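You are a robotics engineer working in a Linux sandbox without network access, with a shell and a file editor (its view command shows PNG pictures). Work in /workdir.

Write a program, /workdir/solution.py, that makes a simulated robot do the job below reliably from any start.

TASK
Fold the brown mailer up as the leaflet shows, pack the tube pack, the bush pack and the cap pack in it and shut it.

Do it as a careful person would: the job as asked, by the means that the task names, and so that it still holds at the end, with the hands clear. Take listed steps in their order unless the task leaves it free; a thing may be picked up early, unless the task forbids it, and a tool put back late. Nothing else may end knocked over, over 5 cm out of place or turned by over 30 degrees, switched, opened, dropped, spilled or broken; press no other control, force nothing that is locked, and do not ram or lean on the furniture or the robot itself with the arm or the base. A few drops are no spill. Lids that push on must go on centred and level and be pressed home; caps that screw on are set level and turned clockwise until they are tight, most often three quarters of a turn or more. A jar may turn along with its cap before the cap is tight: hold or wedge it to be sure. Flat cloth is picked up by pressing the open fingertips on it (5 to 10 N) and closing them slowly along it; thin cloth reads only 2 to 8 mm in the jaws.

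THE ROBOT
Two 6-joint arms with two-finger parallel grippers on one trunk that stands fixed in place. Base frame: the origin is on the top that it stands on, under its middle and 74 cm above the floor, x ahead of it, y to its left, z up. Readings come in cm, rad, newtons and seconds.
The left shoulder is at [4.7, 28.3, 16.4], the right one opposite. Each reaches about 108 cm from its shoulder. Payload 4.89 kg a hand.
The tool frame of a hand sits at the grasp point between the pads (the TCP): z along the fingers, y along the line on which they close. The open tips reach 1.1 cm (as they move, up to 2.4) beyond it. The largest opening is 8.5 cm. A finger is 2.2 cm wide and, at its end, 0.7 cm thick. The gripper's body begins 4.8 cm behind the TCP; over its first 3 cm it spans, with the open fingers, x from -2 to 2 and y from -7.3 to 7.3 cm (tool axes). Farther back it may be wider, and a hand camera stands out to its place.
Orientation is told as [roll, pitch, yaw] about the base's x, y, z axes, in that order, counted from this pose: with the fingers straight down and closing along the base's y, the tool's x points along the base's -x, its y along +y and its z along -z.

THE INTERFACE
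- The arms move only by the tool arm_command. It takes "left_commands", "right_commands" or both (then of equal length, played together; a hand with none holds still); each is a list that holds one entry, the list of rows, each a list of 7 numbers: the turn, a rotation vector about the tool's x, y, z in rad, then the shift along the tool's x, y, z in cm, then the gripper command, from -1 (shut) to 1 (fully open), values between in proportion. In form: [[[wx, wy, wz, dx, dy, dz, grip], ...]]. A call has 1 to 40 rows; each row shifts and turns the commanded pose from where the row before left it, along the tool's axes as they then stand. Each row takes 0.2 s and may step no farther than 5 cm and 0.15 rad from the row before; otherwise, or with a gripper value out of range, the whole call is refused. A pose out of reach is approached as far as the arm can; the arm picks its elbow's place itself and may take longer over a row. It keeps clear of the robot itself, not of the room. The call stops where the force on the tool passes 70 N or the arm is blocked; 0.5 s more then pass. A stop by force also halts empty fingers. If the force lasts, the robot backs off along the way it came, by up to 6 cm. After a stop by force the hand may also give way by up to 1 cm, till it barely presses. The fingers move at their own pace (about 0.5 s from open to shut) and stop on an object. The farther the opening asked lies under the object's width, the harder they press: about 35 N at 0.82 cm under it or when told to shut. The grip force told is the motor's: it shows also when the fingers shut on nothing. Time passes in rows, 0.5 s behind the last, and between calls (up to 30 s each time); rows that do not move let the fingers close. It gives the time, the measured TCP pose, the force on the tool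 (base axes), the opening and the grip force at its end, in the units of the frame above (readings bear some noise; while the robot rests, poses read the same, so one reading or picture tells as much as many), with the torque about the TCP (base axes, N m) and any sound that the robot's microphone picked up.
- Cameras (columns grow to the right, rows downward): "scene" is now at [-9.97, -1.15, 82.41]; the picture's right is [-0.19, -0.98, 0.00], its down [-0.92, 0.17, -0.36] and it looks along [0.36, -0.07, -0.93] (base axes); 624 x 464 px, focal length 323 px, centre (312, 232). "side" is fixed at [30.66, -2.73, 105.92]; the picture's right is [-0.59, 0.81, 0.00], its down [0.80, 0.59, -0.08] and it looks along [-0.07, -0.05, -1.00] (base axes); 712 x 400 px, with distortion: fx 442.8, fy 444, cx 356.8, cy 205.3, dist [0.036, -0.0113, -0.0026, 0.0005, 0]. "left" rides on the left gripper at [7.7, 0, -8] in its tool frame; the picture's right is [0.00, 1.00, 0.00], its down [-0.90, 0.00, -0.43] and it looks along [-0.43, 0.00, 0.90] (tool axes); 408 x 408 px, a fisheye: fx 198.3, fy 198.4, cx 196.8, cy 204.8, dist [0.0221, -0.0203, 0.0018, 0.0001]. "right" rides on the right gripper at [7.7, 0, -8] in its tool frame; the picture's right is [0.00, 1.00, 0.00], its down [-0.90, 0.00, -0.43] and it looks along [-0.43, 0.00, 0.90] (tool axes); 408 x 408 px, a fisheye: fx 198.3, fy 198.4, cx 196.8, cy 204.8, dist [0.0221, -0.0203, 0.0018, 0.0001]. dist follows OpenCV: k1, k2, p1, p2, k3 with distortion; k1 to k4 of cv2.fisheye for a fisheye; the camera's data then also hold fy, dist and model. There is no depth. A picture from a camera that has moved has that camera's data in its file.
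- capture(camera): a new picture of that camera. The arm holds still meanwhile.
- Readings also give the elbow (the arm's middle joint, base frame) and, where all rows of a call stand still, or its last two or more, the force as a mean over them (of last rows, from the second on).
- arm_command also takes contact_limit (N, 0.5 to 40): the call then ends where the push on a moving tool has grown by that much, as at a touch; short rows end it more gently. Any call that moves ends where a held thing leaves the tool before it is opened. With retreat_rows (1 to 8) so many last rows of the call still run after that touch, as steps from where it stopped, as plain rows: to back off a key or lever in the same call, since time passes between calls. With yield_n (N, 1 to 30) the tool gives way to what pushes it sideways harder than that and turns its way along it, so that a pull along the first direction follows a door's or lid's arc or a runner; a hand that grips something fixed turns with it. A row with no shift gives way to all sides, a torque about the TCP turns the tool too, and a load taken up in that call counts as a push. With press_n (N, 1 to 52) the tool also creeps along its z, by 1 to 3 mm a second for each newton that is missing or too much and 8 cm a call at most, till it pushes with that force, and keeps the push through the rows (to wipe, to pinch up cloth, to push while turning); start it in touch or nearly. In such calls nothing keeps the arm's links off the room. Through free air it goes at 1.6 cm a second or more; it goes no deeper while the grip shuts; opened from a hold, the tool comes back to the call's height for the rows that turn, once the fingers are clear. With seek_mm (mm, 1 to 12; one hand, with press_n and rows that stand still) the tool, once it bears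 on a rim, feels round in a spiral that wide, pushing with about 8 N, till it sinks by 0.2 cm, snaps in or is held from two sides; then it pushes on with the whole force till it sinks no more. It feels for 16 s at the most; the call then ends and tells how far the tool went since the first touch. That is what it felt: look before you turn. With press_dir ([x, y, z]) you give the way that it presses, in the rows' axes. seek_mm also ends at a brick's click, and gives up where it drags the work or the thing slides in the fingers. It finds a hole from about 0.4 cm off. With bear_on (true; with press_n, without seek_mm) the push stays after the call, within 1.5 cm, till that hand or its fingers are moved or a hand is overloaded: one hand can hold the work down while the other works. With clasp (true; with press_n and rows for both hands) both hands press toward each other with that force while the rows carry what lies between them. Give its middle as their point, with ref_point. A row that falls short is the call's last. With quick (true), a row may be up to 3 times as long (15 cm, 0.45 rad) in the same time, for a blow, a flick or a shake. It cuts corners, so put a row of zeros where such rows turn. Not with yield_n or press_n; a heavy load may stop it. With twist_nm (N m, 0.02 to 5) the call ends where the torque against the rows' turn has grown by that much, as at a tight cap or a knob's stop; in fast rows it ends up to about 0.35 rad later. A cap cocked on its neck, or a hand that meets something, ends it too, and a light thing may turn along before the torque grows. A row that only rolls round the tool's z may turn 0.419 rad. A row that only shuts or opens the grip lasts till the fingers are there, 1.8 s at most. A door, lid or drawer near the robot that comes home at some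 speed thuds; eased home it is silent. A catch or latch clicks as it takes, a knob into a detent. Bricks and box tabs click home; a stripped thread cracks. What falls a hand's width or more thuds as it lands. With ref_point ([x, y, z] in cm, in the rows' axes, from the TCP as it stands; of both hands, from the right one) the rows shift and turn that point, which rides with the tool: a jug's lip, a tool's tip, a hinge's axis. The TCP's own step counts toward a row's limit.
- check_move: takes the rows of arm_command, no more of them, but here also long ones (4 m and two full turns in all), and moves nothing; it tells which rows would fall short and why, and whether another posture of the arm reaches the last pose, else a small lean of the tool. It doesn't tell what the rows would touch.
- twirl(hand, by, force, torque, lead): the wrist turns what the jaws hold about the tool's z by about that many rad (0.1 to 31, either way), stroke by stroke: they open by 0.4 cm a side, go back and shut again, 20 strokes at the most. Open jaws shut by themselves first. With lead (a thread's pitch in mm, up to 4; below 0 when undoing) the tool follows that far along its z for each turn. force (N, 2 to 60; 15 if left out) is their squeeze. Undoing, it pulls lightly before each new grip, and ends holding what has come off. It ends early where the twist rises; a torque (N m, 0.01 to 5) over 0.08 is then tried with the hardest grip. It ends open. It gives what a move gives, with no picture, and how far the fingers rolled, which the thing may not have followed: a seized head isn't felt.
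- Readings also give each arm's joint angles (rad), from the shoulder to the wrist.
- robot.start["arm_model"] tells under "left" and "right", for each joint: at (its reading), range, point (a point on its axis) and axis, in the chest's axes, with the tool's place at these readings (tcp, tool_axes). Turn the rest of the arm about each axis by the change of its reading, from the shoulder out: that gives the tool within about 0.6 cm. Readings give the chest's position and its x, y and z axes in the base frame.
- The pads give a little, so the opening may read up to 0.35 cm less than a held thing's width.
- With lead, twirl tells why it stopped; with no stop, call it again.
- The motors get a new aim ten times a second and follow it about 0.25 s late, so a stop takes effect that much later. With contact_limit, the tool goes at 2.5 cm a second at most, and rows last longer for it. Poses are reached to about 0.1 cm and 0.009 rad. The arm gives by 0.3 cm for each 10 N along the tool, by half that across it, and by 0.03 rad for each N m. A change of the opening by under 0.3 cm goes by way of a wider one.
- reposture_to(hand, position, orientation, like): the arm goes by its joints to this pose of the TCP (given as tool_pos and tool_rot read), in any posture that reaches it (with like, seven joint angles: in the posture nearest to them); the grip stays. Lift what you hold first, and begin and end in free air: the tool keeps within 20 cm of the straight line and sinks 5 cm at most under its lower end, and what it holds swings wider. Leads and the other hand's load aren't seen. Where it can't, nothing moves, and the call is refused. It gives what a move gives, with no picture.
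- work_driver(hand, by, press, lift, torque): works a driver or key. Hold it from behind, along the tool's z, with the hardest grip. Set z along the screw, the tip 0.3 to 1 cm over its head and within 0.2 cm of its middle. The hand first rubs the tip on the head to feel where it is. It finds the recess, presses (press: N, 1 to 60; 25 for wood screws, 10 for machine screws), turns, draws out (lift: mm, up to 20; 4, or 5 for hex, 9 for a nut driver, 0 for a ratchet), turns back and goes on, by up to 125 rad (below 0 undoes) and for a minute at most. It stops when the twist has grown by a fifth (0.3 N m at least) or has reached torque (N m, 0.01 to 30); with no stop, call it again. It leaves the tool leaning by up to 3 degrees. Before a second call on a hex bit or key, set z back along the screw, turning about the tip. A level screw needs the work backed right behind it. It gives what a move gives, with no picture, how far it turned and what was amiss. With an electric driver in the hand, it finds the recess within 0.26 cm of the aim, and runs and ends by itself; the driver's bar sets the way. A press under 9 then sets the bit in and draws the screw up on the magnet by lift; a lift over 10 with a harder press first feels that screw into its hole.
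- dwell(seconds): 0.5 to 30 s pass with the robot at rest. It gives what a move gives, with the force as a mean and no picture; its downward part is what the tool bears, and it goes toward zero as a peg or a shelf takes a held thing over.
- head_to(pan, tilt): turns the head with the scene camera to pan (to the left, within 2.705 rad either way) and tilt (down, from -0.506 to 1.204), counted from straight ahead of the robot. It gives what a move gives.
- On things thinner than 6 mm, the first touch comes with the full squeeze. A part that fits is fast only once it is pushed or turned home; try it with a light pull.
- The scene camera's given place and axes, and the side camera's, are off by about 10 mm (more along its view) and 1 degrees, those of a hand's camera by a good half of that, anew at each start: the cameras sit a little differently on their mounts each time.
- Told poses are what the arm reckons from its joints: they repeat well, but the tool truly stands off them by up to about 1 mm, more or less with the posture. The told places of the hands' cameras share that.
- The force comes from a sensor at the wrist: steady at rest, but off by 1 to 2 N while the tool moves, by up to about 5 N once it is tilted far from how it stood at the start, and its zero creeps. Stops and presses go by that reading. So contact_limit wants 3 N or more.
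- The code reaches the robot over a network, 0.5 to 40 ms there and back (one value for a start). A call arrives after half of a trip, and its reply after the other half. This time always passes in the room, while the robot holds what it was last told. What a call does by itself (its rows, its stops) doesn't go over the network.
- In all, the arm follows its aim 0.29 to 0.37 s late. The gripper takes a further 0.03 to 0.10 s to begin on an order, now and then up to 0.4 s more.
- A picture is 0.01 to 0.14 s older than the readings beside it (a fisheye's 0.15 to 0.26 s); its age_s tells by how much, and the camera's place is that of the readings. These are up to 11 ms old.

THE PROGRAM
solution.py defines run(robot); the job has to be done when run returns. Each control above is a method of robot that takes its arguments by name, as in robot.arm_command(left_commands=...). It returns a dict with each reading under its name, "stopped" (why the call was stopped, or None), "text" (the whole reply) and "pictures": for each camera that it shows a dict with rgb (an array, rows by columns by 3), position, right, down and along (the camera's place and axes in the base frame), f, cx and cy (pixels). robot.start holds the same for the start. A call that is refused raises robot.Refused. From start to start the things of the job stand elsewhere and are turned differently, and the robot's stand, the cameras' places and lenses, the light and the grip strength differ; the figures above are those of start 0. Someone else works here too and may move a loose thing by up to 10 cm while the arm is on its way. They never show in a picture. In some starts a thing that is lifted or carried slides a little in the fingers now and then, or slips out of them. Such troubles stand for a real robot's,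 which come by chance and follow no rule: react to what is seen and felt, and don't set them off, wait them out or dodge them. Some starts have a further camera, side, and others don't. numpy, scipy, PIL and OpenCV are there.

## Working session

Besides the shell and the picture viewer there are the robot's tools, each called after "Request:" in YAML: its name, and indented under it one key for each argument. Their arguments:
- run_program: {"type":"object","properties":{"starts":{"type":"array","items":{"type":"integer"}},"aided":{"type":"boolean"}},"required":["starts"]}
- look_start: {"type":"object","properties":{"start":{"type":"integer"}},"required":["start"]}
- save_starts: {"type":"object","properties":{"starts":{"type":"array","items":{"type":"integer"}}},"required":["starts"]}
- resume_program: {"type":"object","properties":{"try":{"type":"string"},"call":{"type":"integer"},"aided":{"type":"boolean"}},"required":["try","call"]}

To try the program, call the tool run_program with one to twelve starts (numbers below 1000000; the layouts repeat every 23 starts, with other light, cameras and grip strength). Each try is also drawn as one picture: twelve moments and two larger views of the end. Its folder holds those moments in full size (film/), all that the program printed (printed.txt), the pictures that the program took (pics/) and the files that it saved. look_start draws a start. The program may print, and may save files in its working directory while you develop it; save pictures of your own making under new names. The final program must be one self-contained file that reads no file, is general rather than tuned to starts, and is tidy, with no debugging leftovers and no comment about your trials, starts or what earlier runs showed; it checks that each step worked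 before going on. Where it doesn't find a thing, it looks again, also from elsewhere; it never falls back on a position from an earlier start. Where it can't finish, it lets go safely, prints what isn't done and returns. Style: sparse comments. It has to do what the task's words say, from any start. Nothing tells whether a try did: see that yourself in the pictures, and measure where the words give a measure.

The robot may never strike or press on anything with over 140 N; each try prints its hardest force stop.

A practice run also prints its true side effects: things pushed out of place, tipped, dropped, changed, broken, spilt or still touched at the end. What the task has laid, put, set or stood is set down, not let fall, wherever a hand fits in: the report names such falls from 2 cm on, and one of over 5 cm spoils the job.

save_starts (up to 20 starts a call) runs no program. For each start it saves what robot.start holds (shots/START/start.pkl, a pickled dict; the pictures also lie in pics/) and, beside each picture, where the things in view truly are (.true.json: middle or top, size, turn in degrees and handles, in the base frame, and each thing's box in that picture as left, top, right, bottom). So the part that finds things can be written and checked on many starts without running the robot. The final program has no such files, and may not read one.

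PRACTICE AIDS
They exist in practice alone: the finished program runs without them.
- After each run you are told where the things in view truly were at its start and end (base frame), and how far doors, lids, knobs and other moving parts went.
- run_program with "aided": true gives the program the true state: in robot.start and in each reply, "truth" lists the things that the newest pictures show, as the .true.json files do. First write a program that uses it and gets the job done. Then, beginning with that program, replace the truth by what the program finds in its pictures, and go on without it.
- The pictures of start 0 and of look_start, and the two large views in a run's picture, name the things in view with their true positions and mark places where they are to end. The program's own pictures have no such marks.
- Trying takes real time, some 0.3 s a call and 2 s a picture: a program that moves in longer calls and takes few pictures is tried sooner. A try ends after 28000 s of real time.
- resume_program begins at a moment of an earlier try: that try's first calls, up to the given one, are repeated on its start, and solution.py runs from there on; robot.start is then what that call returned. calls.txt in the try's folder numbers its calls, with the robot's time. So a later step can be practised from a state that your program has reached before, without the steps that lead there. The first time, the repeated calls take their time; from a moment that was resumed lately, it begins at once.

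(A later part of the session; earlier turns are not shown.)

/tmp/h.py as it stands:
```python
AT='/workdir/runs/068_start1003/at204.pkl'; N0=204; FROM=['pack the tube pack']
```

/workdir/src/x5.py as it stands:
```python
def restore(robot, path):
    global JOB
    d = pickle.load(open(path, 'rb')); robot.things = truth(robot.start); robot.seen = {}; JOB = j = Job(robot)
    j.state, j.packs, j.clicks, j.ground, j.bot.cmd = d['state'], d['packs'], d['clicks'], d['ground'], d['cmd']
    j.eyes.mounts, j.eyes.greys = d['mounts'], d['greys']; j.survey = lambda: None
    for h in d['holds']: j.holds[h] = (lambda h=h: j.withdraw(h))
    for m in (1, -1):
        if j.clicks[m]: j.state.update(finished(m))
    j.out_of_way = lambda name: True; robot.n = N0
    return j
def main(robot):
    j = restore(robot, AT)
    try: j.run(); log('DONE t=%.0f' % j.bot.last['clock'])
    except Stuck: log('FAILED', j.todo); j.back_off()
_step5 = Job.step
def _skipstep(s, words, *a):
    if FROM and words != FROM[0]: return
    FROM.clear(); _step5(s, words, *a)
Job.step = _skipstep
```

```bash
cd /workdir; cat src/job.py | sed -n 520,1004p
```

```text
        bot.go(w, [twist(a) for a in range(104, 63, -8)] + [twist(62, 2.5), twist(62, 2.5), twist(62, 2.5, 8),
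                                                           self.at(-18, -6, 24, 180, pitch=30, gap=2.5)])
        self.state['tuck'] = 62

    def fold_wings(self):
        """Both hands turn the wings in, bring the mailer near and lower the lid till they are inside; the left holds on."""
        bot, first = self.bot, np.clip(self.angle('lid') - 5, -5, 16)

        def wing(m, a, gap=0.5, lid=first, back=0, lean=25):
            a, out = max(a, np.clip(self.angle(('wing', m)), 0, 60)), 4 + 0.5 * back
            pose = self.at(9.2 + out * cs(a)[0], 6.45 - out * cs(a)[1], 13.25 + 0.9 * back, 180 - a, -a, lean, gap=gap, m=m)
            return self.swung(pose, 6.45, 6.65, lid)

        def both(way, **pace):
            bot.move({hand(m): [wing(m, *x) for x in way] for m in (1, -1)}, **pace)

        def leave(m):
            way = [wing(m, 92, 2.4, 46)] * 3 + [wing(m, 92, 2.4, 46, 4, 17)]
            bot.go(hand(m), way + [shifted(way[-1], A(0, 4 * m, 4)), self.at(21, -7, 20, 90, pitch=30, m=m)], step=3)

        hover = lambda: {hand(m): wing(m, 0, 6, first, 5) for m in (1, -1)}
        if min(margin(h, pose) for h, pose in hover().items()) < 2:
            self.square_up(WORK)
        self.free(*SIDE)
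        self.approach(hover, 22)
        both([(0, gap) for gap in (6, 3, 1.5, 0.5, 0.5)] + [(a,) for a in (*range(0, 97, 8), 100)] + [(97, 0)] * 3, step=3)
        self.state.update({('wing', m): 89 for m in (1, -1)})
        for h in SIDE:
            self.check_pinch(h)
        self.state.update(x=NEAR, y=0, yaw=90)
        both([(97, 0)], step=1.5, turn=0.06)
        both([(np.interp(lid, [25, 40, 46], [97, 95, 92]), 0, lid) for lid in np.linspace(first, 46, 11)], step=3)
        self.holds['left'] = lambda: leave(1)
        self.state['lid'] = 51
        leave(-1)

    def shut(self):
        """Two fingertips, one on the lid and one on the tuck, steer the tuck inside the front wall."""
        bot, w, h = self.bot, 'right', 'left'

        def straddle(lid, tuck=66, from_crease=4):
            way = lambda a: A(-cs(a)[1], cs(a)[0])
            pitch, (half, depth) = lid + tuck / 2 - 90, from_crease * A(*cs(tuck / 2))
            v, z = A(6.3, 6.65) + 11.47 * way(lid) - depth * way(pitch)
            return self.at(-2, v, z, 180, pitch=pitch, gap=2 * half + 0.3)

        def press(lid, gap=7.5):
            c, s = cs(lid)
            return self.at(-2, 6.3 - 7.5 * s + 0.15 * c - gap / 2, 6.8 + 7.5 * c + 0.15 * s, 180, gap=gap)

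        def gently(way, limit, step=1):
            bot.go(w, way, step=step, turn=0.08, contact_limit=limit)
            if bot.last['stopped']:
                raise Stuck('the lid is jammed')

        if self.angle('lid') < 40:
            self.fold_wings()
        self.approach(lambda: {w: shifted(straddle(32), 4 * UP)}, 24)
        bot.go(w, [straddle(32)])
        bot.go(w, [straddle(a) for a in range(34, 53, 3)], step=0.25, contact_limit=6)
        lid = min(range(32, 53), key=lambda a: np.linalg.norm(straddle(a)[0] - bot.cmd[w][0]))
        self.free(h)
        stop = lambda v, z: self.at(8, v, z, 0, 80, 24)
        bot.go(h, bot.over(h, stop(10, 6), 22) + [stop(8, 4), stop(7.3, 3)], step=4)
        way = [(max(lid, 46), 72), (max(lid, 48), 90), (53, 105), (56, 110), (61, 110), (66, 108)]
        way += [(71, 104, 3.1), (76, 98, 2.3)]
        gently([straddle(*x) for x in way] + [press(77, 4.2), press(78, 6)], 15)
        gently([press(a) for a in (80, 88, 92, 92)], 25, 0.4)
        self.state.update(lid=94, tuck=85)
        self.home = bot.force(w)[2] < 11
        bot.wait(8)
        bot.go(w, [press(a) for a in (88, 80, 60)], step=0.4)
        bot.move({w: [press(40), self.at(-20, -3, 16, 180, gap=8.5)], h: [stop(10, 14), self.at(20, -3, 16, 0, gap=8.5)]})


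class Job(Folder):
    """Finds the things, moves the packs and takes the steps in their order."""

    def __init__(self, robot):
        super().__init__(robot)
        self.packs, self.tried = {}, {name: [] for name in PACKS}
        self.todo, self.seen_at = 'find the mailer', None

    def look(self, *unsure):
        """The packs in the mailer go along with it."""
        moved = super().look(*unsure)
        now = placed(self.state)
        (x, y, yaw), self.seen_at = self.seen_at or now, now
        for pack in self.packs.values():
            if pack and pack['z']:
                dx, dy, _ = rot(UP, now[2] - yaw) @ A(pack['x'] - x, pack['y'] - y, 0)
                pack.update(x=now[0] + dx, y=now[1] + dy, yaw=pack['yaw'] + now[2] - yaw)
        return moved

    def survey(self):
        """Look at the flat blank from two sides; its outline also tells how the cameras sit."""
        bot = self.bot
        self.robot.head_to(pan=0, tilt=1.2)
        for y, z in ((17, 30), (26, 32), (20, 35)):
            bot.move({h: bot.over(h, (A(30, y * m, z), DOWN, -1), 40) for h, m in SIDE.items()})
            first = self.eyes.views()
            bot.move({h: [self.at(22, -33, 20, 0, 300, 15, m=m, where=(0, 0, 90))] for h, m in SIDE.items()})
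            self.views = first + self.eyes.views()
            match, self.state = track_mailer(self.views, {}, mounts=self.eyes.mounts)
            shift = A(*placed(track_mailer(self.views[3:4], self.state)[1])) - placed(track_mailer(first[:1], self.state)[1])
            if match > 0.68 and np.abs(shift[:2]).max() < 0.6:
                self.packs = {name: find_pack(name, self.views) for name in PACKS}
                return
            self.eyes = Eyes(self.robot, bot)
        raise Stuck('the flat blank is not seen')

    def seek(self, name):
        """Look for a pack all over the table, from one place after another."""
        self.free(*SIDE)
        self.park()
        for x, y, i in ((38, 30, 0), (30, 14, 0), (42, 50, 1), (34, 78, 2)):
            self.bot.move({h: [(A(x, y * m, 34), DOWN, -1)] for h, m in SIDE.items()})
            self.packs[name] = find_pack(name, self.eyes.views())
            if self.packs[name]:
                break
        self.park()
        if not self.packs[name]:
            raise Stuck('the %s pack is not seen' % name)
        self.packs[name]['z'] = 0.3 * self.inside(name)

    # ---- packs

    def local(self, name):
        """A pack's outline in the mailer's frame."""
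        P = outline(name, self.packs[name]) - (self.state['x'], self.state['y'], 0)
        return (P @ rot(UP, self.state['yaw']))[:, :2]

    def inside(self, name):
        return bool(self.clicks[-1] and self.packs[name] and (np.abs(self.local(name).mean(0)) < (9.5, 5.9)).all())

    def packed(self, name):
        return self.inside(name) and np.abs(self.local(name)[:, 0]).max() < 9.1 and self.local(name)[:, 1].min() > -5

    def obstacles(self, name, state=None):
        P = MAILER.place(state or self.state, MAILER.fill[:, :3], MAILER.fill[:, 3].astype(int))
        found = [(p, p, 0.9) for p in P[P[:, 2] > 2]]
        for neighbour, pack in self.packs.items():
            if pack and neighbour != name and not self.inside(neighbour):
                length, width, _ = PACKS[neighbour]
                middle, half = A(pack['x'], pack['y'], -0.5), A(*cs(pack['yaw']), 0) * (length - width) / 2
                found.append((middle - half, middle + half, width / 2))
        return found

    def grasp(self, pack, grip, gap, back=0):
        z = pack['z'] + 0.35 + 1.1 * abs(cs(grip.tilt)[1])
        p, R, _ = self.at(grip.along, 0, z, grip.cam, grip.cam + 180, grip.tilt, gap=grip.width, where=placed(pack))
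        return p - back * R[:, 2], R, jaws(gap)

    def plan_carry(self, name, goals):
        """The way to take a pack to one of the goals that has most room for its cost, or None."""
        pack, around, best = self.packs[name], self.obstacles(name), (-99, None)
        lid = [(p, p, 0) for p in MAILER.place(self.state, MAILER.rim, MAILER.owner) if p[2] > 12]
        tried = [way for place, way in self.tried[name] if np.hypot(place['x'] - pack['x'], place['y'] - pack['y']) < 2]
        needed = lambda cost: max(best[0] + cost, -0.3)
        for grip, idle, h in product(grips(name), range(len(PARKS)), SIDE):
            cost = grip.cost + 0.1 * idle + tried.count((h, grip))
            if needed(cost) >= 1.5 or pack['z'] and not grip.fits_box:
                continue
            near = around + keep_off(other(h), park_pose(other(h), idle))
            hover, grasp = self.grasp(pack, grip, 8.5, 12 if pack['z'] else 8), self.grasp(pack, grip, grip.width + 2.6)
            room = min(1.5, margin(h, hover, near), 1.5 if pack['z'] else margin(h, grasp, near))
            if needed(cost) >= room:
                continue
            entry, start, way_in = way_out(h, hover, near)
            for (i, goal), turn, route in product(enumerate(goals), (0, 180, -180), range(len(GATES) + 2)):
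                extra = cost + 0.02 * i + 0.7 * (goal['z'] < goals[0]['z']) + 0.1 * (route > 0) + 0.9 * (route > len(GATES))
                if needed(extra) >= min(room, entry) or goal['z'] and not grip.fits_box:
                    continue
                goal = {**goal, 'yaw': pack['yaw'] + wrap(goal['yaw'] - pack['yaw'], 180) + turn}
                end = self.grasp(goal, grip, 6)
                end = gaps(capsules(h, end)[:8], lid).min() + 0.2 if goal['z'] else margin(h, shifted(end, 10 * UP), near)
                if end > needed(extra):
                    way = self.carry_way(pack, goal, grip, route)
                    least = min(room, entry, end, path_margin(h, way, near, needed(extra)))
                    if least > needed(extra):
                        best = least - extra, (h, grip, goal, route, way_in[::-1], {h: start, other(h): idle})
        return best[1]

    def carry_way(self, pack, goal, grip, route):
        """Low over the table (route 0), by one of the gates, or high; it ends above the goal."""
        x, y, _ = placed(self.state)
        side, high = np.sign(pack['y'] - y), route > len(GATES)
        lift = 28 if high else 9.5 if pack['z'] else 2.6
        stops = [(*placed(pack), lift)]
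        if 0 < route and not high:
            stops.append((*GATES[route - 1] * (1, side), pack['yaw'], lift))
        if not goal['z']:
            stops.append((*placed(goal), lift))
        else:
            if lift < 9:
                stops += [(x + 3, y + 23 * side, goal['yaw'], z) for z in (lift, 9.3)]
            stops += [(goal['x'] + 2, goal['y'], goal['yaw'], z) for z in (max(lift, 9.3), 9.3)]
        places = stops[:1]
        for a, b in zip(stops, stops[1:]):
            places += list(np.linspace(a, b, int(abs(b[2] - a[2]) / 15) + 2)[1:])
        return [self.grasp(dict(zip(('x', 'y', 'yaw', 'z'), place)), grip, grip.width - 1.2) for place in places]

    def find_again(self, name, h):
        """Look at a pack from above. False if it or the mailer is no longer where it was."""
        before, moved = self.packs[name], self.look()
        pack = find_pack(name, self.own_view(h), before, 4, 4)
        if pack and np.hypot(pack['x'] - before['x'], pack['y'] - before['y']) < 2:
            pack['yaw'] = before['yaw'] + wrap(pack['yaw'] - before['yaw'], 180)
            self.packs[name] = pack
            return abs(pack['yaw'] - before['yaw']) < 20 and moved < 1
        self.packs[name] = None if before['z'] else find_pack(name, self.views, before, 13, 13)
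        return False

    def checked_plan(self, name, goals):
        """Park the hands for the best plan that the robot itself finds within reach."""
        pack = self.packs[name]
        for _ in range(5):
            plan = self.plan_carry(name, goals)
            if not plan:
                break
            h, grip, goal, route, way_in, parks = plan
            self.park(**parks)
            self.tried[name].append((dict(pack), (h, grip)))
            way = self.carry_way(pack, goal, grip, route)
            if self.bot.reaches(h, [*way_in, self.grasp(pack, grip, 7), *way[::2], self.grasp(goal, grip, 5)]):
                return plan[:-1]
        return None

    def slide(self, name):
        """Draw a pack that no grip can take away from the arm's base, with a fingertip behind it or else on its top."""
        bot, pack, around, options = self.bot, self.packs[name], self.obstacles(name), []
        taken, (length, width, height) = self.taken(name, MAILER.place(self.state, MAILER.rim, MAILER.owner)), PACKS[name]
        touches = [(pack['yaw'] + 90 * i, -2.5 - size / 2, 1.1) for i, size in enumerate((length, width) * 2)]
        touches += [(az, 0, height) for az in range(0, 360, 20)]

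        def place(az, d):
            return {**pack, 'x': pack['x'] + d * cs(az)[0], 'y': pack['y'] + d * cs(az)[1]}

        def tip(az, d, z, gap=0):
            return self.at(0, 0, z, az + 180, az, 40, gap=gap, where=(*placed(place(az, d))[:2], 0))

        for (az, d, z), h, idle in product(touches, SIDE, (0, 1, 3)):
            x, y, _ = placed(place(az, 8))
            if not pack['z'] and -3 < x < 32 and 14 < abs(y) < 60 and all(taken(place(az, s)) > 0.7 for s in (d, 2, 5, 8)):
                near = around + keep_off(other(h), park_pose(other(h), idle))
                entry, start, way_in = way_out(h, tip(az, 4, 8.7, 8.5), near)
                way = [way_in[0], tip(az, d, 5), tip(az, d, z), tip(az, d + 8, z), tip(az, d + 8, 8.7)]
                if min(entry, path_margin(h, way, near)) > -0.3:
                    worth = np.hypot(x - 6, abs(y) - 42) - idle + 6 * (d < 0)
                    options.append((worth, az, d, z, h, way_in[::-1], {h: start, other(h): idle}))
        if not options:
            raise Stuck('the %s pack is out of reach' % name)
        _, az, d, z, h, way_in, parks = max(options, key=lambda o: o[0])
        self.park(**parks)
        bot.go(h, way_in)
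        if not self.find_again(name, h):
            raise Stuck('the %s pack is not seen where it was' % name)
        pack = self.packs[name]
        bot.go(h, [tip(az, d, 5)] + [tip(az, d, z + 1.2)] * 2, step=2)
        bot.go(h, [tip(az, d, z)], step=0.3, contact_limit=5)
        for _ in range(0 if d else 3):
            if bot.force(h)[2] < 7:
                bot.go(h, [shifted(bot.cmd[h], -0.25 * UP)] * 2)
        bot.go(h, [shifted(bot.cmd[h], 8 * A(*cs(az), 0))], step=0.5)
        bot.go(h, [tip(az, d + 7.5, 4), tip(az, d + 8, 8.7, 8.5), way_in[-1]], step=2)
        self.packs[name] = place(az, 7.5)
        self.find_again(name, h)
        self.park()

    def carry(self, name, goals):
        bot = self.bot
        self.free(*SIDE)
        plan = self.checked_plan(name, goals)
        if not plan:
            return self.slide(name)
        h, grip, goal, route, way_in = plan
        bot.go(h, way_in)
        if not self.find_again(name, h):
            raise Stuck('the %s pack is not seen where it was' % name)
        pack, width = self.packs[name], grip.width
        gap = width + (1.2 if pack['z'] else 2.6)
        way = self.carry_way(pack, goal, grip, route)

        def put_back():
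            i = min(range(len(way)), key=lambda i: np.linalg.norm(way[i][0] - bot.cmd[h][0]))
            bot.go(h, way[i::-1], step=2.5, turn=0.1)
            self.lower(h, self.grasp(pack, grip, width - 1.2))
            self.release(h, width)

        bot.go(h, [self.grasp(pack, grip, gap, back) for back in (8, 8, 2.5)], step=3)
        bot.go(h, [self.grasp(pack, grip, gap)], step=0.5, contact_limit=10)
        self.packs[name] = None
        if bot.cmd[h][0][2] > self.grasp(pack, grip, gap)[0][2] + 0.7:
            raise Stuck('a finger has landed on the %s pack' % name)
        bot.go(h, [(*bot.cmd[h][:2], jaws(width + more)) for more in (0.5, -0.3, -1.2, -1.2, -1.2)])
        self.holds[h] = put_back
        for part in filter(None, (way[:1], way[1:-3], way[-3:])):
            bot.go(h, part, step=2.5, turn=0.1)
            if bot.opening(h) < width - 0.8:
                del self.holds[h]
                raise Stuck('the %s pack is not in the jaws' % name)
        if self.lower(h, self.grasp(goal, grip, width - 1.2)) > 1.9:
            raise Stuck('something is in the way of the %s pack' % name)
        del self.holds[h]
        self.release(h, width)
        self.packs[name] = goal
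        if goal['z']:
            self.inspect(h)
        else:
            self.find_again(name, h)
            self.park()

    def lower(self, h, pose):
        """Down to a pose or to the first touch; gives the height that is left."""
        bot = self.bot
        bot.go(h, [shifted(pose, UP * min(7, bot.cmd[h][0][2] - pose[0][2]))], step=1.5)
        bot.go(h, [shifted(pose, -0.25 * UP)], step=0.5, contact_limit=7)
        return bot.cmd[h][0][2] - pose[0][2]

    def release(self, h, width):
        p, R, _ = self.bot.cmd[h]
        self.bot.go(h, [(p + z * UP, R, jaws(width + 0.6)) for z in (0.1, 0.1, 0.1, 3)], step=1)
        self.bot.go(h, [shifted(self.bot.cmd[h], 7 * UP)], step=2.5)

    def own_view(self, h):
        return [v for v in self.views if v.name == h]

    def swept(self):
        """Points of the table over which the blank and the hands are still to pass."""
        if self.clicks[-1]:
            return grid(WORK, 0, 12, 17, 1)
        places = [placed(self.state)]
        if abs(wrap(places[0][2] - 90)) > 60:
            places += self.turn_way(1) + self.turn_way(-1)[::-1] + [(25.7, 0, 90)]
        places += [(max(places[-1][0], 32), *places[-1][1:]), (36.5, 0, 90), (WORK - 4, 0, 90)]
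        points = [grid(WORK + 1, 0, 5, 27.5, 1)]
        for a, b in zip(np.array(places), np.array(places[1:])):
            for f in np.linspace(0, 1, 7):
                where = a + f * A(*(b - a)[:2], wrap(b[2] - a[2]))
                points.append(MAILER.place(dict(zip(('x', 'y', 'yaw'), where)), MAILER.rim[::2], MAILER.owner[::2]))
        return np.vstack(points)

    def taken(self, name, points):
        """Gives the distance of a pack at any place from these points and from the other packs."""
        others = [outline(n, p) for n, p in self.packs.items() if n != name and p]
        tree = cKDTree(np.vstack([points] + others)[:, :2])
        return lambda place: tree.query(outline(name, place)[:, :2])[0].min()

    def spots(self, name):
        """Free places beside the work at which a hand reaches a pack easily."""
        taken, side = self.taken(name, self.swept()), np.sign(self.packs[name]['y'])
        rows = (31.8, 25) if self.clicks[-1] else (31.8, 25, 18, 12)
        spots = [dict(x=x, y=y * m, z=0, yaw=90) for x, m in product(rows, (side, -side))
                 for y in np.arange(24, min(52 - PACKS[name][0] / 2, x + 22), 1.5)]
        return [s for s in spots if taken(s) > 2.8][::2]

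    def clear_away(self, name):
        if not self.packs[name]:
            self.seek(name)
        if not self.out_of_way(name):
            self.carry(name, self.spots(name))

    def out_of_way(self, name):
        if not self.packs[name]:
            return False
        now, least = (cKDTree(P[:, :2]).query(outline(name, self.packs[name])[:, :2])[0].min()
                      for P in (MAILER.place(self.state, MAILER.rim, MAILER.owner), self.swept()))
        return least > np.clip(now - 0.2, 0.6, 1.2)

    def slots(self, name):
        """The places on the mailer's floor that are farthest from the packs in it."""
        u, v = SLOTS[name]
        places = [self.at(m * u, v, 0, 0)[0] for m in (1, -1)]
        places = [dict(x=x, y=y, z=0.3, yaw=self.state['yaw']) for x, y, _ in places]
        others = [A(*placed(self.packs[n])[:2]) for n in ('bush', 'cap') if n != name and self.inside(n)]
        return [max(places, key=lambda p: np.linalg.norm(placed(p)[:2] - others[0]))] if others else places[:1 + (u > 0)]

    def inspect(self, h):
        """Look into the mailer from above for the packs that are not known to lie outside."""
        names = [name for name in PACKS if self.inside(name) or not self.packs[name]]
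        self.bot.go(h, self.bot.over(h, self.at(-4, -3, 13, 0, gap=8.5, m=SIDE[h]), 14))
        self.look()
        for name in names:
            self.packs[name] = find_pack(name, self.own_view(h), {**self.state, 'z': 0.3}, 4.9, 7.7)

    def pack(self, name):
        self.centre()
        if not self.packs[name]:
            self.free(*SIDE)
            self.park()
            self.inspect('left')
        if not self.packs[name]:
            self.seek(name)
        if not self.packed(name):
            self.carry(name, self.slots(name) + ([] if self.inside(name) else self.spots(name)))

    def leaves_room(self, name):
        return self.inside('bush') or not self.inside(name) or self.local(name)[:, 1].mean() > 3

    def push_back(self, name):
        """Slide a pack along the floor to the back wall."""
        bot = self.bot
        h = min(SIDE, key=lambda h: abs(bot.cmd[h][0][1]))
        edge = self.local(name)
        tips = lambda v, z, pitch=0: self.at(edge[:, 0].mean(), v, z, 270, pitch=pitch, gap=4)
        first = max(edge[:, 1].min() - 1.7, -4.4)
        bot.go(h, bot.over(h, tips(first, 9), 14) + [tips(first, 4)], step=3)
        bot.go(h, [tips(first, 0.8)], step=0.5, contact_limit=7)
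        last = 4.75 - PACKS[name][1]
        bot.go(h, [tips(last, 0.9, 16), tips(last - 1, 0.9, 14)], step=0.5)
        bot.go(h, [tips(-2, 11, 8)], step=3)
        self.inspect(h)

    # ---- the sequence

    def back_off(self):
        """Let go of everything and take the hands clear."""
        bot = self.bot
        for h in sorted(SIDE, key=lambda h: (h in self.holds, -bot.cmd[h][0][2])):
            if h in self.holds:
                self.free(h)
            elif bot.cmd[h][0][2] < 28:
                self.withdraw(h)
        self.park()

    def step(self, words, action, done, *unsure):
        """Do something until a look shows that it is done."""
        self.todo, why = words, None
        for attempt in range(8):
            self.retry = min(attempt, 4)
            try:
                if why:
                    self.back_off()
                    self.look(*unsure)
                why = None
                if not done():
                    action()
                    self.look(*unsure)
                if done():
                    return
            except Stuck as trouble:
                why = trouble
        raise Stuck(why or 'it did not hold')

    def fold(self, words, action, crease, least, most, *args):
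        self.step(words, lambda: action(*args), lambda: least < self.angle(crease) < most, crease)

    def run(self):
        self.survey()
        for name in PACKS:
            self.step('move the %s pack aside' % name, lambda: self.clear_away(name), lambda: self.out_of_way(name))
        faces_away = lambda: abs(wrap(self.state['yaw'] - 90)) < 60
        flaps = ('inner', 1), ('inner', -1)
        self.step('lift a flap', self.raise_handle, lambda: faces_away() or max(map(self.angle, flaps)) > 20, *flaps)
        self.step('turn the blank round', self.turn_round, faces_away)
        self.fold('raise the front wall', self.raise_front, 'front', 20, 110)
        self.fold('raise the back wall', self.raise_back, 'back', 45, 110)
        self.fold('set the front wall upright', self.set_front, 'front', 70, 102)
        for m in (-1, 1):
            self.fold('turn in a back ear', self.back_ear, ('back ear', m), 55, 130, m)
            self.fold('turn in a front ear', self.front_ear, ('front ear', m), 60, 130, m)
        for m in (1, -1):
            self.fold('crease an inner wall', self.crease_inner, ('inner', m), 55, 130, m)
            self.fold('raise a side wall', self.crease_outer, ('outer', m), 30, 130, m)
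            self.step('roll a side wall over the ears', lambda: self.roll(m), lambda: self.clicks[m])
        for name in (*PACKS, *PACKS):
            self.step('pack the %s pack' % name, lambda: self.pack(name), lambda: self.packed(name))
            self.step('push the tube pack to the back', lambda: self.push_back('tube'), lambda: self.leaves_room('tube'))
        wings = ('wing', 1), ('wing', -1)
        self.step('fold the tuck flap', self.fold_tuck, lambda: self.angle('tuck') > 30)
        is_shut = lambda: self.home and self.angle('lid') > 80
        self.step('fold the wings in and shut the lid', self.shut, is_shut, 'lid', *wings)
        self.park()


def run(robot):
    job = Job(robot)
    try:
        job.run()
    except (Stuck, robot.Refused) as trouble:
        print('Not done: %s (%s), nor the steps after it.' % (job.todo, trouble))
        try:
            job.back_off()
        except (Stuck, robot.Refused):
            print('The hands could not be taken fully clear.')
```

```bash
cd /workdir; cat src/core.py; cat dev/k11.py dev/k16.py
```

```text
"""Fold a FEFCO 0427 mailer, pack three small packs in it and shut it. Lengths in cm, angles in degrees."""
import re
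from collections import namedtuple
from itertools import product

import cv2
import numpy as np
from scipy.spatial import cKDTree
from scipy.spatial.transform import Rotation as Rot


class Stuck(Exception):
    """A step could not be done."""


def A(*v):
    return np.array(v, float)


def unit(v):
    return np.asarray(v, float) / np.linalg.norm(v)


def cs(deg):
    return np.cos(np.radians(deg)), np.sin(np.radians(deg))


def rot(axis, deg):
    x, y, z = unit(axis)
    K = np.array([[0, -z, y], [z, 0, -x], [-y, x, 0]])
    c, s = cs(deg)
    return np.eye(3) + s * K + (1 - c) * K @ K


def wrap(deg, period=360):
    return (deg + period / 2) % period - period / 2


X, UP = A(1, 0, 0), A(0, 0, 1)
DOWN = np.diag([-1.0, 1.0, -1.0])
SIDE = {'left': 1, 'right': -1}


def other(h):
    return 'left' if h == 'right' else 'right'


def jaws(cm):
    return float(np.clip(cm / 4.25 - 1, -1, 1))


def tip_len(grip):
    return float(np.interp(grip, [-1, -0.5, 0, 0.5, 1], [2.4, 2.33, 2.1, 1.7, 1.1]))


def by_tips(p, R, gap):
    """A pose is (TCP, axes, grip); this one is given by its fingertips."""
    return p - R[:, 2] * tip_len(jaws(gap)), R, jaws(gap)


def shifted(pose, d):
    return pose[0] + d, pose[1], pose[2]


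# ---------------------------------------------------------------- arms

LIMITS = np.array([[-2.967, 2.967], [-1.658, 1.955], [0.3, 2.862], [-1.152, 4.765], [-2.967, 2.967], [-3.054, 3.054]])
POST = [(A(0, 0, 0), A(0, 0, 5), 4.5), (A(-7, 0, 10), A(5, 0, 10), 3), (A(-1, 0, 10), A(-14, 0, 75), 2.5)]
BEHIND = [(A(x, -55, 26.5), A(x, 55, 26.5), -1) for x in (-20, -28)]


def posture(h, p, R):
    """Joint angles (elbow up) and link capsules for a tool pose, or None."""
    mirror = A(1, -SIDE[h], 1)
    z, x = R[:, 2] * mirror, R[:, 0] * mirror
    w, base = p * mirror - 24.22 * z, A(6, -42, 16.4)
    d = w - base
    r2 = d[0] ** 2 + d[1] ** 2 - 13.4 ** 2
    if r2 < 1:
        return None
    q1 = np.arctan2(d[1], d[0]) - np.arctan2(13.4, np.sqrt(r2))
    f, n = A(np.cos(q1), np.sin(q1), 0), A(-np.sin(q1), np.cos(q1), 0)
    q5 = np.arccos(np.clip(z @ n, -1, 1))
    k = np.cross(z, n) / max(np.sin(q5), 1e-6)
    c = w - 10 * k
    a, b = (c - base) @ f, c[2] - base[2]
    cq = (a * a + b * b - 42.5 ** 2 - 39.2 ** 2) / (2 * 42.5 * 39.2)
    if abs(cq) > 1:
        return None
    q3 = np.arccos(cq)
    q2 = np.arctan2(a, b) - np.arctan2(39.2 * np.sin(q3), 42.5 + 39.2 * cq)
    q4 = (q2 + q3 + np.arctan2(k[2], k @ f) - 1.8 + np.pi) % (2 * np.pi) + 1.8 - np.pi
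    q6 = np.arctan2(np.cross(-k, x) @ z, -k @ x)
    e = base + 42.5 * (np.sin(q2) * f + np.cos(q2) * UP)
    links = [(base - 10 * UP, base + 2 * UP, 6), (base + 3.8 * n, base + 15.8 * n, 6), (base + 13.8 * n, e + 13.8 * n, 5),
             (e + 2.7 * n, e + 14.7 * n, 5.5), (e + 0.7 * n, c - 12.7 * n, 3.8), (c - 14.7 * n, c - 0.7 * n, 4),
             (c - k, c + 11 * k, 4), (w - 2 * z, w + 12 * z, 4)]
    return A(q1, q2, q3, q4, q5, q6), [(u * mirror, v * mirror, r) for u, v, r in links]


def hand_capsules(p, R, grip):
    g = (grip + 1) * 2.125
    parts = [((0, -1.5, -12), (0, -1.5, -8), 3), ((0, 1.5, -12), (0, 1.5, -8), 3), ((7.7, 0, -10), (4, 0, -13), 2.2)]
    for s in (-1, 1):
        parts += [((0, s * 4.3, -8), (0, s * (g + 1.8), -3), 1.8),
                  ((0, s * (g + 0.3), -2), (0, s * (g + 0.3), 1.2 - 0.3 * g), 1.1)]
    return [(p + R @ A(*a), p + R @ A(*b), r) for a, b, r in parts]


def capsules(h, pose):
    arm = posture(h, *pose[:2])
    return (arm[1] if arm else []) + hand_capsules(*pose)


def keep_off(h, pose):
    """An arm's capsules, grown by the room that the robot keeps between its arms."""
    return [(a, b, r + 2.7) for a, b, r in capsules(h, pose)]


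def gaps(U, V):
    """Clearances between two lists of capsules."""
    a, b, r = (np.array(x)[:, None] for x in zip(*U))
    c, d, q = (np.array(x)[None] for x in zip(*V))
    u, v, w = b - a, d - c, a - c
    uu, vv, uv = (u * u).sum(-1) + 1e-9, (v * v).sum(-1) + 1e-9, (u * v).sum(-1)
    uw, vw = (u * w).sum(-1), (v * w).sum(-1)
    s = np.clip((uv * vw - vv * uw) / (uu * vv - uv * uv + 1e-9), 0, 1)
    t = np.clip((uv * s + vw) / vv, 0, 1)
    s = np.clip((uv * t - uw) / uu, 0, 1)
    return np.linalg.norm(w + s[..., None] * u - t[..., None] * v, axis=-1) - r - q


def beyond(x, y, z):
    """Distance to the space at the far side of the table in which a leaflet may lean."""
    return max(0.89 * (46 - 0.27 * min(max(abs(y) - 8, 0), 20) - x) + 0.46 * z, z - 26.5)


def margin(h, pose, around=()):
    """Room left (cm) to the joint limits, the robot, the table, a leaflet before or behind, and further capsules."""
    arm = posture(h, *pose[:2])
    if arm is None:
        return -50.0
    q, c = arm[0], arm[1] + hand_capsules(*pose)
    own = gaps(c[5:], c[:5])
    far = min(beyond(*p) - r for a, b, r in c[4:] for p in (a, b))
    return min(20 * np.minimum(q - LIMITS[:, 0], LIMITS[:, 1] - q).min() - 0.6, 20 * (min(q[4], np.pi - q[4]) - 0.3),
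               own[:3, :3].min() - 4.3, own[3:, :3].min() - 3.7, own[3:, 4].min() - 3, max(far, 0.15 * far),
               gaps(c, POST + BEHIND + list(around)).min() - 1, min(min(a[2], b[2]) - r for a, b, r in c[4:11]) - 0.5)


class Leg:
    """Straight piece of a tool path; it rolls the way round that keeps the last joint in its range."""

    def __init__(self, h, a, b):
        self.a, self.b = a, b
        Q = a[1].T @ b[1]
        n = np.cross(UP, Q[:, 2])
        self.swing = n / (np.linalg.norm(n) + 1e-12) * np.arccos(np.clip(Q[2, 2], -1, 1))
        Q = Rot.from_rotvec(-self.swing).as_matrix() @ Q
        self.roll = np.arctan2(Q[1, 0], Q[0, 0])
        if abs(self.roll) > 0.3:
            arms = [posture(h, *self.at(f)[:2]) for f in np.linspace(0, 1, 7)]
            if all(arms) and np.abs(np.diff([q[5] for q, _ in arms])).max() > 3:
                self.roll -= np.copysign(2 * np.pi, self.roll)

    def at(self, f):
        R = Rot.from_rotvec(self.swing * f) * Rot.from_rotvec(UP * self.roll * f)
        return self.a[0] + (self.b[0] - self.a[0]) * f, self.a[1] @ R.as_matrix(), float(self.b[2])

    def rows(self, step, turn):
        need = max(np.linalg.norm(self.b[0] - self.a[0]) / step, np.hypot(np.linalg.norm(self.swing), self.roll) / turn)
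        return max(1, int(np.ceil(need - 1e-6)))


def path_margin(h, way, around=(), enough=-49):
    least, rolls = 50, []
    for a, b in zip(way, way[1:]):
        leg = Leg(h, a, b)
        for f in np.linspace(0, 1, leg.rows(4, 0.35) + 1)[1:]:
            pose = leg.at(f)
            least = min(least, margin(h, pose, around))
            if least < enough:
                return least
            rolls.append(posture(h, *pose[:2])[0][5])
            if np.ptp(rolls[-2:]) > 3:
                return -50
    return least


def commands(path):
    """The first 40 rows along each hand's poses."""
    def row(a, b):
        return [*map(float, Rot.from_matrix(a[1].T @ b[1]).as_rotvec()), *map(float, a[1].T @ (b[0] - a[0])), b[2]]

    return {h + '_commands': [list(map(row, P, P[1:41]))] for h, P in path.items()}


class Bot:
    """Moves the hands along lists of poses and keeps track of what they were told."""

    def __init__(self, robot):
        self.robot, self.last, self.heard = robot, robot.start, ''
        self.cmd = {h: self.pose(h) for h in SIDE}

    def pose(self, h):
        R = Rot.from_euler('xyz', self.last[h + '_tool_rot']).as_matrix() @ DOWN
        return A(*self.last[h + '_tool_pos']), R, jaws(self.opening(h))

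    def opening(self, h):
        return self.last[h + '_opening']

    def force(self, h):
        return A(*self.last[h + '_ft_force'])

    def wait(self, seconds):
        self.last = self.robot.dwell(seconds=seconds)
        self.heard += ''.join(re.findall(r'heard:.*', self.last['text']))

    def over(self, h, pose, z):
        """Way to a pose that crosses over at height z or above."""
        now = self.cmd[h]
        return [shifted(now, UP * max(0, z - now[0][2])), shifted(pose, UP * max(0, z - pose[0][2])), pose]

    def go(self, h, way, **kw):
        self.move({h: way}, **kw)

    def trace(self, ways, step, turn):
        path = {h: [self.cmd[h]] for h in ways}
        for i in range(max(map(len, ways.values()))):
            legs = {h: Leg(h, path[h][-1], way[min(i, len(way) - 1)]) for h, way in ways.items()}
            n = max(leg.rows(step, turn) for leg in legs.values())
            for h, leg in legs.items():
                path[h] += [leg.at(j / n) for j in range(1, n + 1)]
        return path

    def reaches(self, h, way):
        return 'fall short' not in self.robot.check_move(**commands(self.trace({h: way}, 15, 0.7)))['text']

    def move(self, ways, step=5.0, turn=0.145, **kw):
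        path = self.trace(ways, step, turn)
        poses = zip(*(path.get(h, [self.cmd[h]] * len(next(iter(path.values())))) for h in SIDE))
        apart = [gaps(*map(capsules, SIDE, pair)).min() for pair in poses]
        if min(apart) < min(0, apart[0] - 0.3):
            raise Stuck('the arms would meet')
        self.play(path, **kw)
        for h in SIDE:
            p, R, _ = self.pose(h)
            off, load = np.linalg.norm(p - self.cmd[h][0]), max(0, np.linalg.norm(self.force(h)) - 2.5)
            if off > min(2.2, 0.22 + load / 8) or not load and Rot.from_matrix(R.T @ self.cmd[h][1]).magnitude() > 0.02:
                self.cmd[h] = p, R, self.cmd[h][2]
            if off > 2.2 and h in ways:
                raise Stuck('the %s hand fell short of its aim' % h)

    def play(self, path, **kw):
        while (n := min(40, len(next(iter(path.values()))) - 1)) > 0:
            self.last = self.robot.arm_command(**commands(path), **kw)
            self.heard += ''.join(re.findall(r'heard:.*', self.last['text']))
            why = self.last['stopped']
            if not why:
                self.cmd.update({h: P[n] for h, P in path.items()})
                path = {h: P[n:] for h, P in path.items()}
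                continue
            n = min(n, int((re.findall(r'row (\d+)', why) or [n])[0]))
            overload = 'passed its limit' in why
            for h in SIDE if overload else path:
                self.cmd[h] = *self.pose(h)[:2], (path[h][n] if h in path else self.cmd[h])[2]
            if 'held thing' not in why:
                if overload or 'contact_limit' not in kw:
                    raise Stuck('a hand was blocked')
                return
            path = {h: [Leg(h, self.cmd[h], P[n]).at(f / 4) for f in range(4)] + P[n:] for h, P in path.items()}
import sys,pickle,time
src='/workdir/src/'
exec(''.join(open(src+f).read() for f in ('core.py','see.py','view.py','job.py')))
def job(run,at):
    d=pickle.load(open(f'/workdir/runs/{run}/at{at}.pkl','rb')); j=Job.__new__(Job)
    j.state,j.packs,j.clicks,j.tried=d['state'],d['packs'],d['clicks'],{n:[] for n in PACKS}
    return j
if __name__=='__main__':
  for at,name in (('037','bush'),('056','cap')):
    j=job('064_start695',at); print(name,[(s['x'],s['y']) for s in j.spots(name)])
    taken=j.taken(name,j.swept())
    for x in (31.8,25,18,12):
        row=''
        for y in list(range(56,16,-4))+list(range(-20,-57,-4)):
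            s=dict(x=x,y=y,z=0,yaw=90)
            if taken(s)<2.8: row+=' %d:x'%y
            else:
                p=j.plan_carry(name,[s]); row+=' %d:%s'%(y,p[0][0].upper() if p else '-')
        print(x,row,flush=True)
exec(open('/workdir/dev/k11.py').read().split("if __name__")[0])
for run,at,name in (('068_start1003','204','tube'),('064_start695','037','bush')):
    j=job(run,at); pack=j.packs[name]; print(pack); around=j.obstacles(name)
    for turn in (0,90,180,270):
      az=pack['yaw']+turn; d0=-(PACKS[name][turn%180//90]/2+2.5)
      for lean in (20,30,40,50):
       for cam in (180,0,90,270):
        tip=lambda d,z,gap=0: j.at(0,0,z,az+cam,az,lean,gap=gap,where=(pack['x']+d*cs(az)[0],pack['y']+d*cs(az)[1],0))
        for h in SIDE:
            m=max(path_margin(h,[tip(4,8.7,8.5),tip(d0,4),tip(d0,1.2),tip(d0+8,1.2),tip(d0+8,8)],around+keep_off(other(h),park_pose(other(h),i))) for i in (0,1,3))
            if m>-1: print(name,round(az%360),lean,cam,h,round(m,1))
```

```bash
cd /workdir; wc -l runs/073_start1020/calls.txt; tail -90 runs/073_start1020/calls.txt | cut -c1-220; ls runs/073_start1020/pics | tail -50
```

```text
460 runs/073_start1020/calls.txt
371 646.7 s dwell
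372 646.7 s capture
373 646.9 s capture
374 647.0 s capture
375 654.4 s arm_command
376 654.4 s check_move
377 661.4 s arm_command
378 661.4 s check_move
379 668.8 s arm_command
380 668.8 s check_move
381 675.9 s arm_command
382 675.9 s check_move
383 683.5 s arm_command
384 683.5 s check_move
385 687.9 s arm_command
386 688.9 s dwell
387 688.9 s capture
388 689.1 s capture
389 689.2 s capture
390 696.7 s arm_command
391 696.7 s check_move
392 704.3 s arm_command
393 704.3 s check_move
394 711.4 s arm_command
395 711.4 s check_move
396 718.2 s arm_command
397 718.2 s check_move
398 725.3 s arm_command
399 725.3 s check_move
400 729.3 s arm_command
401 730.3 s dwell
402 730.3 s capture
403 730.4 s capture
404 730.5 s capture
405 737.4 s arm_command
406 737.4 s check_move
407 744.3 s arm_command
408 744.3 s check_move
409 751.2 s arm_command
410 751.2 s check_move
411 758.1 s arm_command
412 758.2 s check_move
413 765.1 s arm_command
414 765.2 s check_move
415 769.2 s arm_command
416 770.2 s dwell
417 770.3 s capture
418 770.4 s capture
419 770.5 s capture
420 777.5 s arm_command
421 777.5 s check_move
422 783.9 s arm_command
423 783.9 s check_move
424 790.6 s arm_command
425 790.6 s check_move
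426 797.1 s arm_command
427 797.1 s check_move
428 803.7 s arm_command
429 803.7 s check_move
430 807.6 s arm_command
431 808.6 s dwell
432 808.6 s capture
433 808.8 s capture
434 808.8 s capture
435 815.1 s arm_command
436 815.1 s check_move
437 821.7 s arm_command
438 821.7 s check_move
439 828.2 s arm_command
440 828.2 s check_move
441 835.1 s arm_command
442 835.2 s check_move
443 841.6 s arm_command
444 841.6 s check_move
445 845.8 s arm_command
446 846.8 s dwell
447 846.8 s capture
448 846.9 s capture
449 847.0 s capture
450 854.3 s arm_command
451 854.3 s check_move
452 861.0 s arm_command
453 861.0 s check_move
454 867.7 s arm_command
455 867.7 s check_move
456 874.2 s arm_command
457 874.2 s check_move
458 881.0 s arm_command
459 881.0 s check_move
460 885.3 s arm_command
375_right.json
375_right.png
378_scene.json
378_scene.png
379_left.json
379_left.png
380_right.json
380_right.png
396_scene.json
396_scene.png
397_left.json
397_left.png
398_right.json
398_right.png
403_scene.json
403_scene.png
404_left.json
404_left.png
405_right.json
405_right.png
419_scene.json
419_scene.png
420_left.json
420_left.png
421_right.json
421_right.png
435_scene.json
435_scene.png
436_left.json
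436_left.png
437_right.json
437_right.png
451_scene.json
451_scene.png
452_left.json
452_left.png
453_right.json
453_right.png
466_scene.json
466_scene.png
467_left.json
467_left.png
468_right.json
468_right.png
481_scene.json
481_scene.png
482_left.json
482_left.png
483_right.json
483_right.png
```

```bash
cd /workdir; sed -n 325,375p runs/073_start1020/calls.txt | paste - - - | cut -c1-200; ls runs/073_start1020/pics | grep png | tail -45 | tr '\n' ' '; cat src/dev.py src/x1.py src/x8.py src/res.sh
```

```text
325 559.0 s arm_command	326 560.8 s arm_command	327 561.8 s arm_command
328 563.4 s arm_command	329 568.8 s arm_command	330 569.8 s dwell
331 569.8 s capture	332 570.0 s capture	333 570.0 s capture
334 571.6 s arm_command	335 574.8 s arm_command	336 575.8 s dwell
337 575.8 s capture	338 575.9 s capture	339 576.1 s capture
340 580.4 s arm_command	341 581.8 s arm_command	342 582.8 s dwell
343 582.8 s capture	344 583.0 s capture	345 583.0 s capture
346 585.6 s arm_command	347 586.6 s dwell	348 586.7 s capture
349 586.8 s capture	350 586.9 s capture	351 589.8 s arm_command
352 596.9 s arm_command	353 596.9 s check_move	354 604.6 s arm_command
355 604.6 s check_move	356 612.0 s arm_command	357 612.0 s check_move
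358 619.4 s arm_command	359 619.4 s check_move	360 626.6 s arm_command
361 626.6 s check_move	362 631.4 s arm_command	363 636.6 s arm_command
364 637.6 s dwell	365 637.6 s capture	366 637.8 s capture
367 637.9 s capture	368 639.3 s arm_command	369 641.1 s arm_command
370 645.7 s arm_command	371 646.7 s dwell	372 646.7 s capture
373 646.9 s capture	374 647.0 s capture	375 654.4 s arm_command
321_scene.png 322_left.png 323_right.png 328_scene.png 329_left.png 330_right.png 344_scene.png 345_left.png 346_right.png 351_scene.png 352_left.png 353_right.png 361_scene.png 362_left.png 363_right.png 367_scene.png 368_left.png 369_right.png 373_scene.png 374_left.png 375_right.png 378_scene.png 379_left.png 380_right.png 396_scene.png 397_left.png 398_right.png 403_scene.png 404_left.png 405_right.png 419_scene.png 420_left.png 421_right.png 435_scene.png 436_left.png 437_right.png 451_scene.png 452_left.png 453_right.png 466_scene.png 467_left.png 468_right.png 481_scene.png 482_left.png 483_right.png 

# ---- development wrapper
import sys, pickle, time, traceback
_LOG = open('log.txt', 'w')
def log(*a): print(*a, file=_LOG, flush=True)
NAMES = {'front wall': 'front', 'back wall': 'back', 'lid': 'lid', 'tuck flap': 'tuck'}
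for _s, _m in (('right', 1), ('left', -1)):
    for _a, _b in (('front ear', 'front ear'), ('back ear', 'back ear'), ('outer wall', 'outer'), ('wall top', 'top'), ('inner wall', 'inner'), ('lid wing', 'wing')): NAMES[_s + ' ' + _a] = (_b, _m)
def short(k): return k[:2].upper() if isinstance(k, str) else ''.join(w[0] for w in k[0].split()).upper() + '+-'[k[1] < 0]
def truth(r): return {t['name'].replace('brown mailer ', ''): t for t in r.get('truth', [])}
def true_state(r):
    t = truth(r); s = {NAMES[k]: t[k]['now'] for k in NAMES if k in t}
    if 'brown mailer' in t: m = t['brown mailer']; s.update(x=m['centre'][0], y=m['centre'][1], yaw=m['yaw'])
    return s
class Count:
    def __init__(s, r): s._r = r; s.n = 0; s.start = r.start; s.Refused = r.Refused; s.known = {}; s.shown = {}
    def __getattr__(s, k):
        def f(**kw):
            s.n += 1; r = getattr(s._r, k)(**kw); s.reply = r; s.known.update(true_state(r))
            if r.get('stopped') and 'held thing' not in r['stopped']: log('   STOP', r['stopped'][:90])
            return r
        return f
    def news(s):
        out = ''
        if 'x' in s.known and any(abs(s.known[k] - s.shown.get(k, 999)) > t for k, t in (('x', 0.25), ('y', 0.25), ('yaw', 1.1))):
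            out += '@%.1f,%.1f,%.0f ' % tuple(s.known[k] for k in ('x', 'y', 'yaw')); s.shown.update({k: s.known[k] for k in ('x', 'y', 'yaw')})
        for k in NAMES.values():
            if k in s.known and abs(s.known[k] - s.shown.get(k, 0)) > 2.5: out += '%s=%.0f ' % (short(k), s.known[k]); s.shown[k] = s.known[k]
        return out
def caller():
    f = sys._getframe(2)
    while f.f_code.co_name in ('go', 'move', '_move', 'both', '<lambda>', 'approach'): f = f.f_back
    return '%s+%d' % (f.f_code.co_name, f.f_lineno - f.f_code.co_firstlineno)
_play = Bot.play
def _devplay(s, path, **kw):
    tag = caller()
    for h, P in path.items():
        o = other(h); ms = [margin(h, x, capsules(o, path[o][i] if o in path else s.cmd[o])) for i, x in enumerate(P)]
        if min(ms) < 0.3: log('   MARGIN', tag, h, int(np.argmin(ms)), len(P), round(min(ms), 1), np.round(P[int(np.argmin(ms))][0], 1))
    heard = s.heard
    try: _play(s, path, **kw)
    finally:
        msg = ''
        for h in path:
            e = s.pose(h)[0] - s.cmd[h][0]; f = s.force(h); msg += ' ' + h[0]
            if np.linalg.norm(e) > 0.25: msg += ' e' + ','.join('%.1f' % x for x in e)
            if np.linalg.norm(f) > 3: msg += ' F' + ','.join('%.0f' % x for x in f)
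            if abs(s.opening(h) - (s.cmd[h][2] + 1) * 4.25) > 0.12: msg += ' op%.2f' % s.opening(h)
        if not QUIET: log('#%d' % s.robot.n, tag + msg, s.robot.news(), s.heard[len(heard):], '' if 'held thing' not in (s.last['stopped'] or '') else 'LEFT')
Bot.play = _devplay
QUIET = False
def run(robot):
    t0 = time.time()
    try: main(Count(robot))
    except Exception: log(''.join(traceback.format_exc().splitlines(True)[-9:]))
    log('real', round(time.time() - t0))
_views = Eyes.views
K = [0]
def _devviews(s):
    s.bot.wait(0.5); pics = {}; seen = {}; things = {}; robot = s.robot
    class Keep:
        def capture(_, camera):
            r = robot.capture(camera=camera); pics[camera] = dict(r['pictures'][camera]); seen.update(true_state(r)); things.update(truth(r)); return r
    s.robot = Keep(); wait = s.bot.wait; s.bot.wait = lambda t: None
    try: V = _views(s)
    finally: s.robot = robot; s.bot.wait = wait
    robot.things.update(things); robot.seen = seen
    pickle.dump(dict(pics=pics, seen=seen, known=dict(robot.known), things=things, expect=dict(JOB.state), packs=dict(JOB.packs), clicks=dict(JOB.clicks), mounts=s.mounts, greys=s.greys, poses={h: s.bot.pose(h) for h in SIDE}, n=robot.n), open('look%02d.pkl' % K[0], 'wb')); K[0] += 1
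    return V
Eyes.views = _devviews
_track = track_mailer
def track_mailer(views, state, unsure=(), mounts=None):
    match, s = _track(views, state, unsure, mounts); r = JOB.robot; T = r.known
    if len(views) > 1:
        if 'x' in T: msg = 'err %.2f,%.2f,%.1f ' % (s['x'] - T['x'], s['y'] - T['y'], wrap(s['yaw'] - T['yaw'])) + ' '.join('%s %.0f/%.0f' % (short(n), s.get(n, 0), T[n]) for n in r.seen if n not in ('x', 'y', 'yaw') and n[0] not in ('top',) and abs(s.get(n, 0) - T[n]) > 9)
        else: msg = '%.1f,%.1f,%.0f' % placed(s)
        log('#%d look %d q%.2f' % (r.n, K[0] - 1, match), msg, ' '.join('?%s=%.0f' % (short(n), s[n]) for n in unsure), r.news())
    return match, s
_find = find_pack
def find_pack(name, views, *a):
    s = _find(name, views, *a); t = JOB.robot.things.get(name + ' pack')
    log('   find', name, K[0] - 1, s and '%.1f,%.1f,%.0f' % placed(s), s and t and 'err %.2f,%.2f,%.1f z%.1f' % (s['x'] - t['centre'][0], s['y'] - t['centre'][1], wrap(s['yaw'] - t['yaw'], 180), t['centre'][2]))
    return s
_stuck = Stuck.__init__
def _devstuck(s, *a): _stuck(s, *a); log('   STUCK', *a)
Stuck.__init__ = _devstuck
_plan = Job.plan_carry
def _devplan(s, name, *a):
    t = time.time(); p = _plan(s, name, *a); log('   plan', name, '%.0f,%.0f,%.0f' % placed(s.packs[name]), p and '%s c%d t%d a%d goal%s r%d %s gate%s' % (p[0], *p[1][1:4], np.round(placed(p[2]), 1).tolist(), p[3], list(p[5].values()), np.round(p[4][1][0][:2]).tolist()), '%.1fs' % (time.time() - t)); return p
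Job.plan_carry = _devplan
_reaches = Bot.reaches
def _devreach(s, h, way):
    ok = _reaches(s, h, way)
    if not ok: log('   CHECK', s.robot.reply['text'][:150])
    return ok
Bot.reaches = _devreach
_step = Job.step
def _devstep(s, words, action, done, *unsure):
    def act():
        pickle.dump(dict(state=s.state, packs=s.packs, clicks=s.clicks, mounts=s.eyes.mounts, greys=s.eyes.greys, holds=list(s.holds), cmd=s.bot.cmd, ground=getattr(s, 'ground', 0)), open('at%03d.pkl' % s.robot.n, 'wb'))
        log('== %s try %d #%d t=%.0f' % (words, s.retry, s.robot.n, s.bot.last.get('clock', 0))); action()
    _step(s, words, act, done, *unsure)
Job.step = _devstep
def main(robot):
    global JOB
    robot.things = {}; robot.seen = {}; JOB = Job(robot)
    try: JOB.run(); log('DONE t=%.0f' % JOB.bot.last['clock'])
    except Stuck: log('FAILED', JOB.todo); JOB.back_off()
_step8 = Job.step
def _until(s, words, *a):
    if not FROM and words == UNTIL: raise Stuck('end of test')
    _step8(s, words, *a)
Job.step = _until
#!/bin/bash
# res.sh RUN NNN [extras]: build for resuming
cd /workdir/src; W=$(grep -E "^== .* #$((10#$2)) " ../runs/$1/log.txt | tail -1 | sed -E 's/^== (.*) try .*/\1/')
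echo "AT='/workdir/runs/$1/at$2.pkl'; N0=$((10#$2)); FROM=['$W']" > /tmp/h.py; cat /tmp/h.py; ./mk.sh dev.py x1.py x5.py /tmp/h.py "${@:3}"
```

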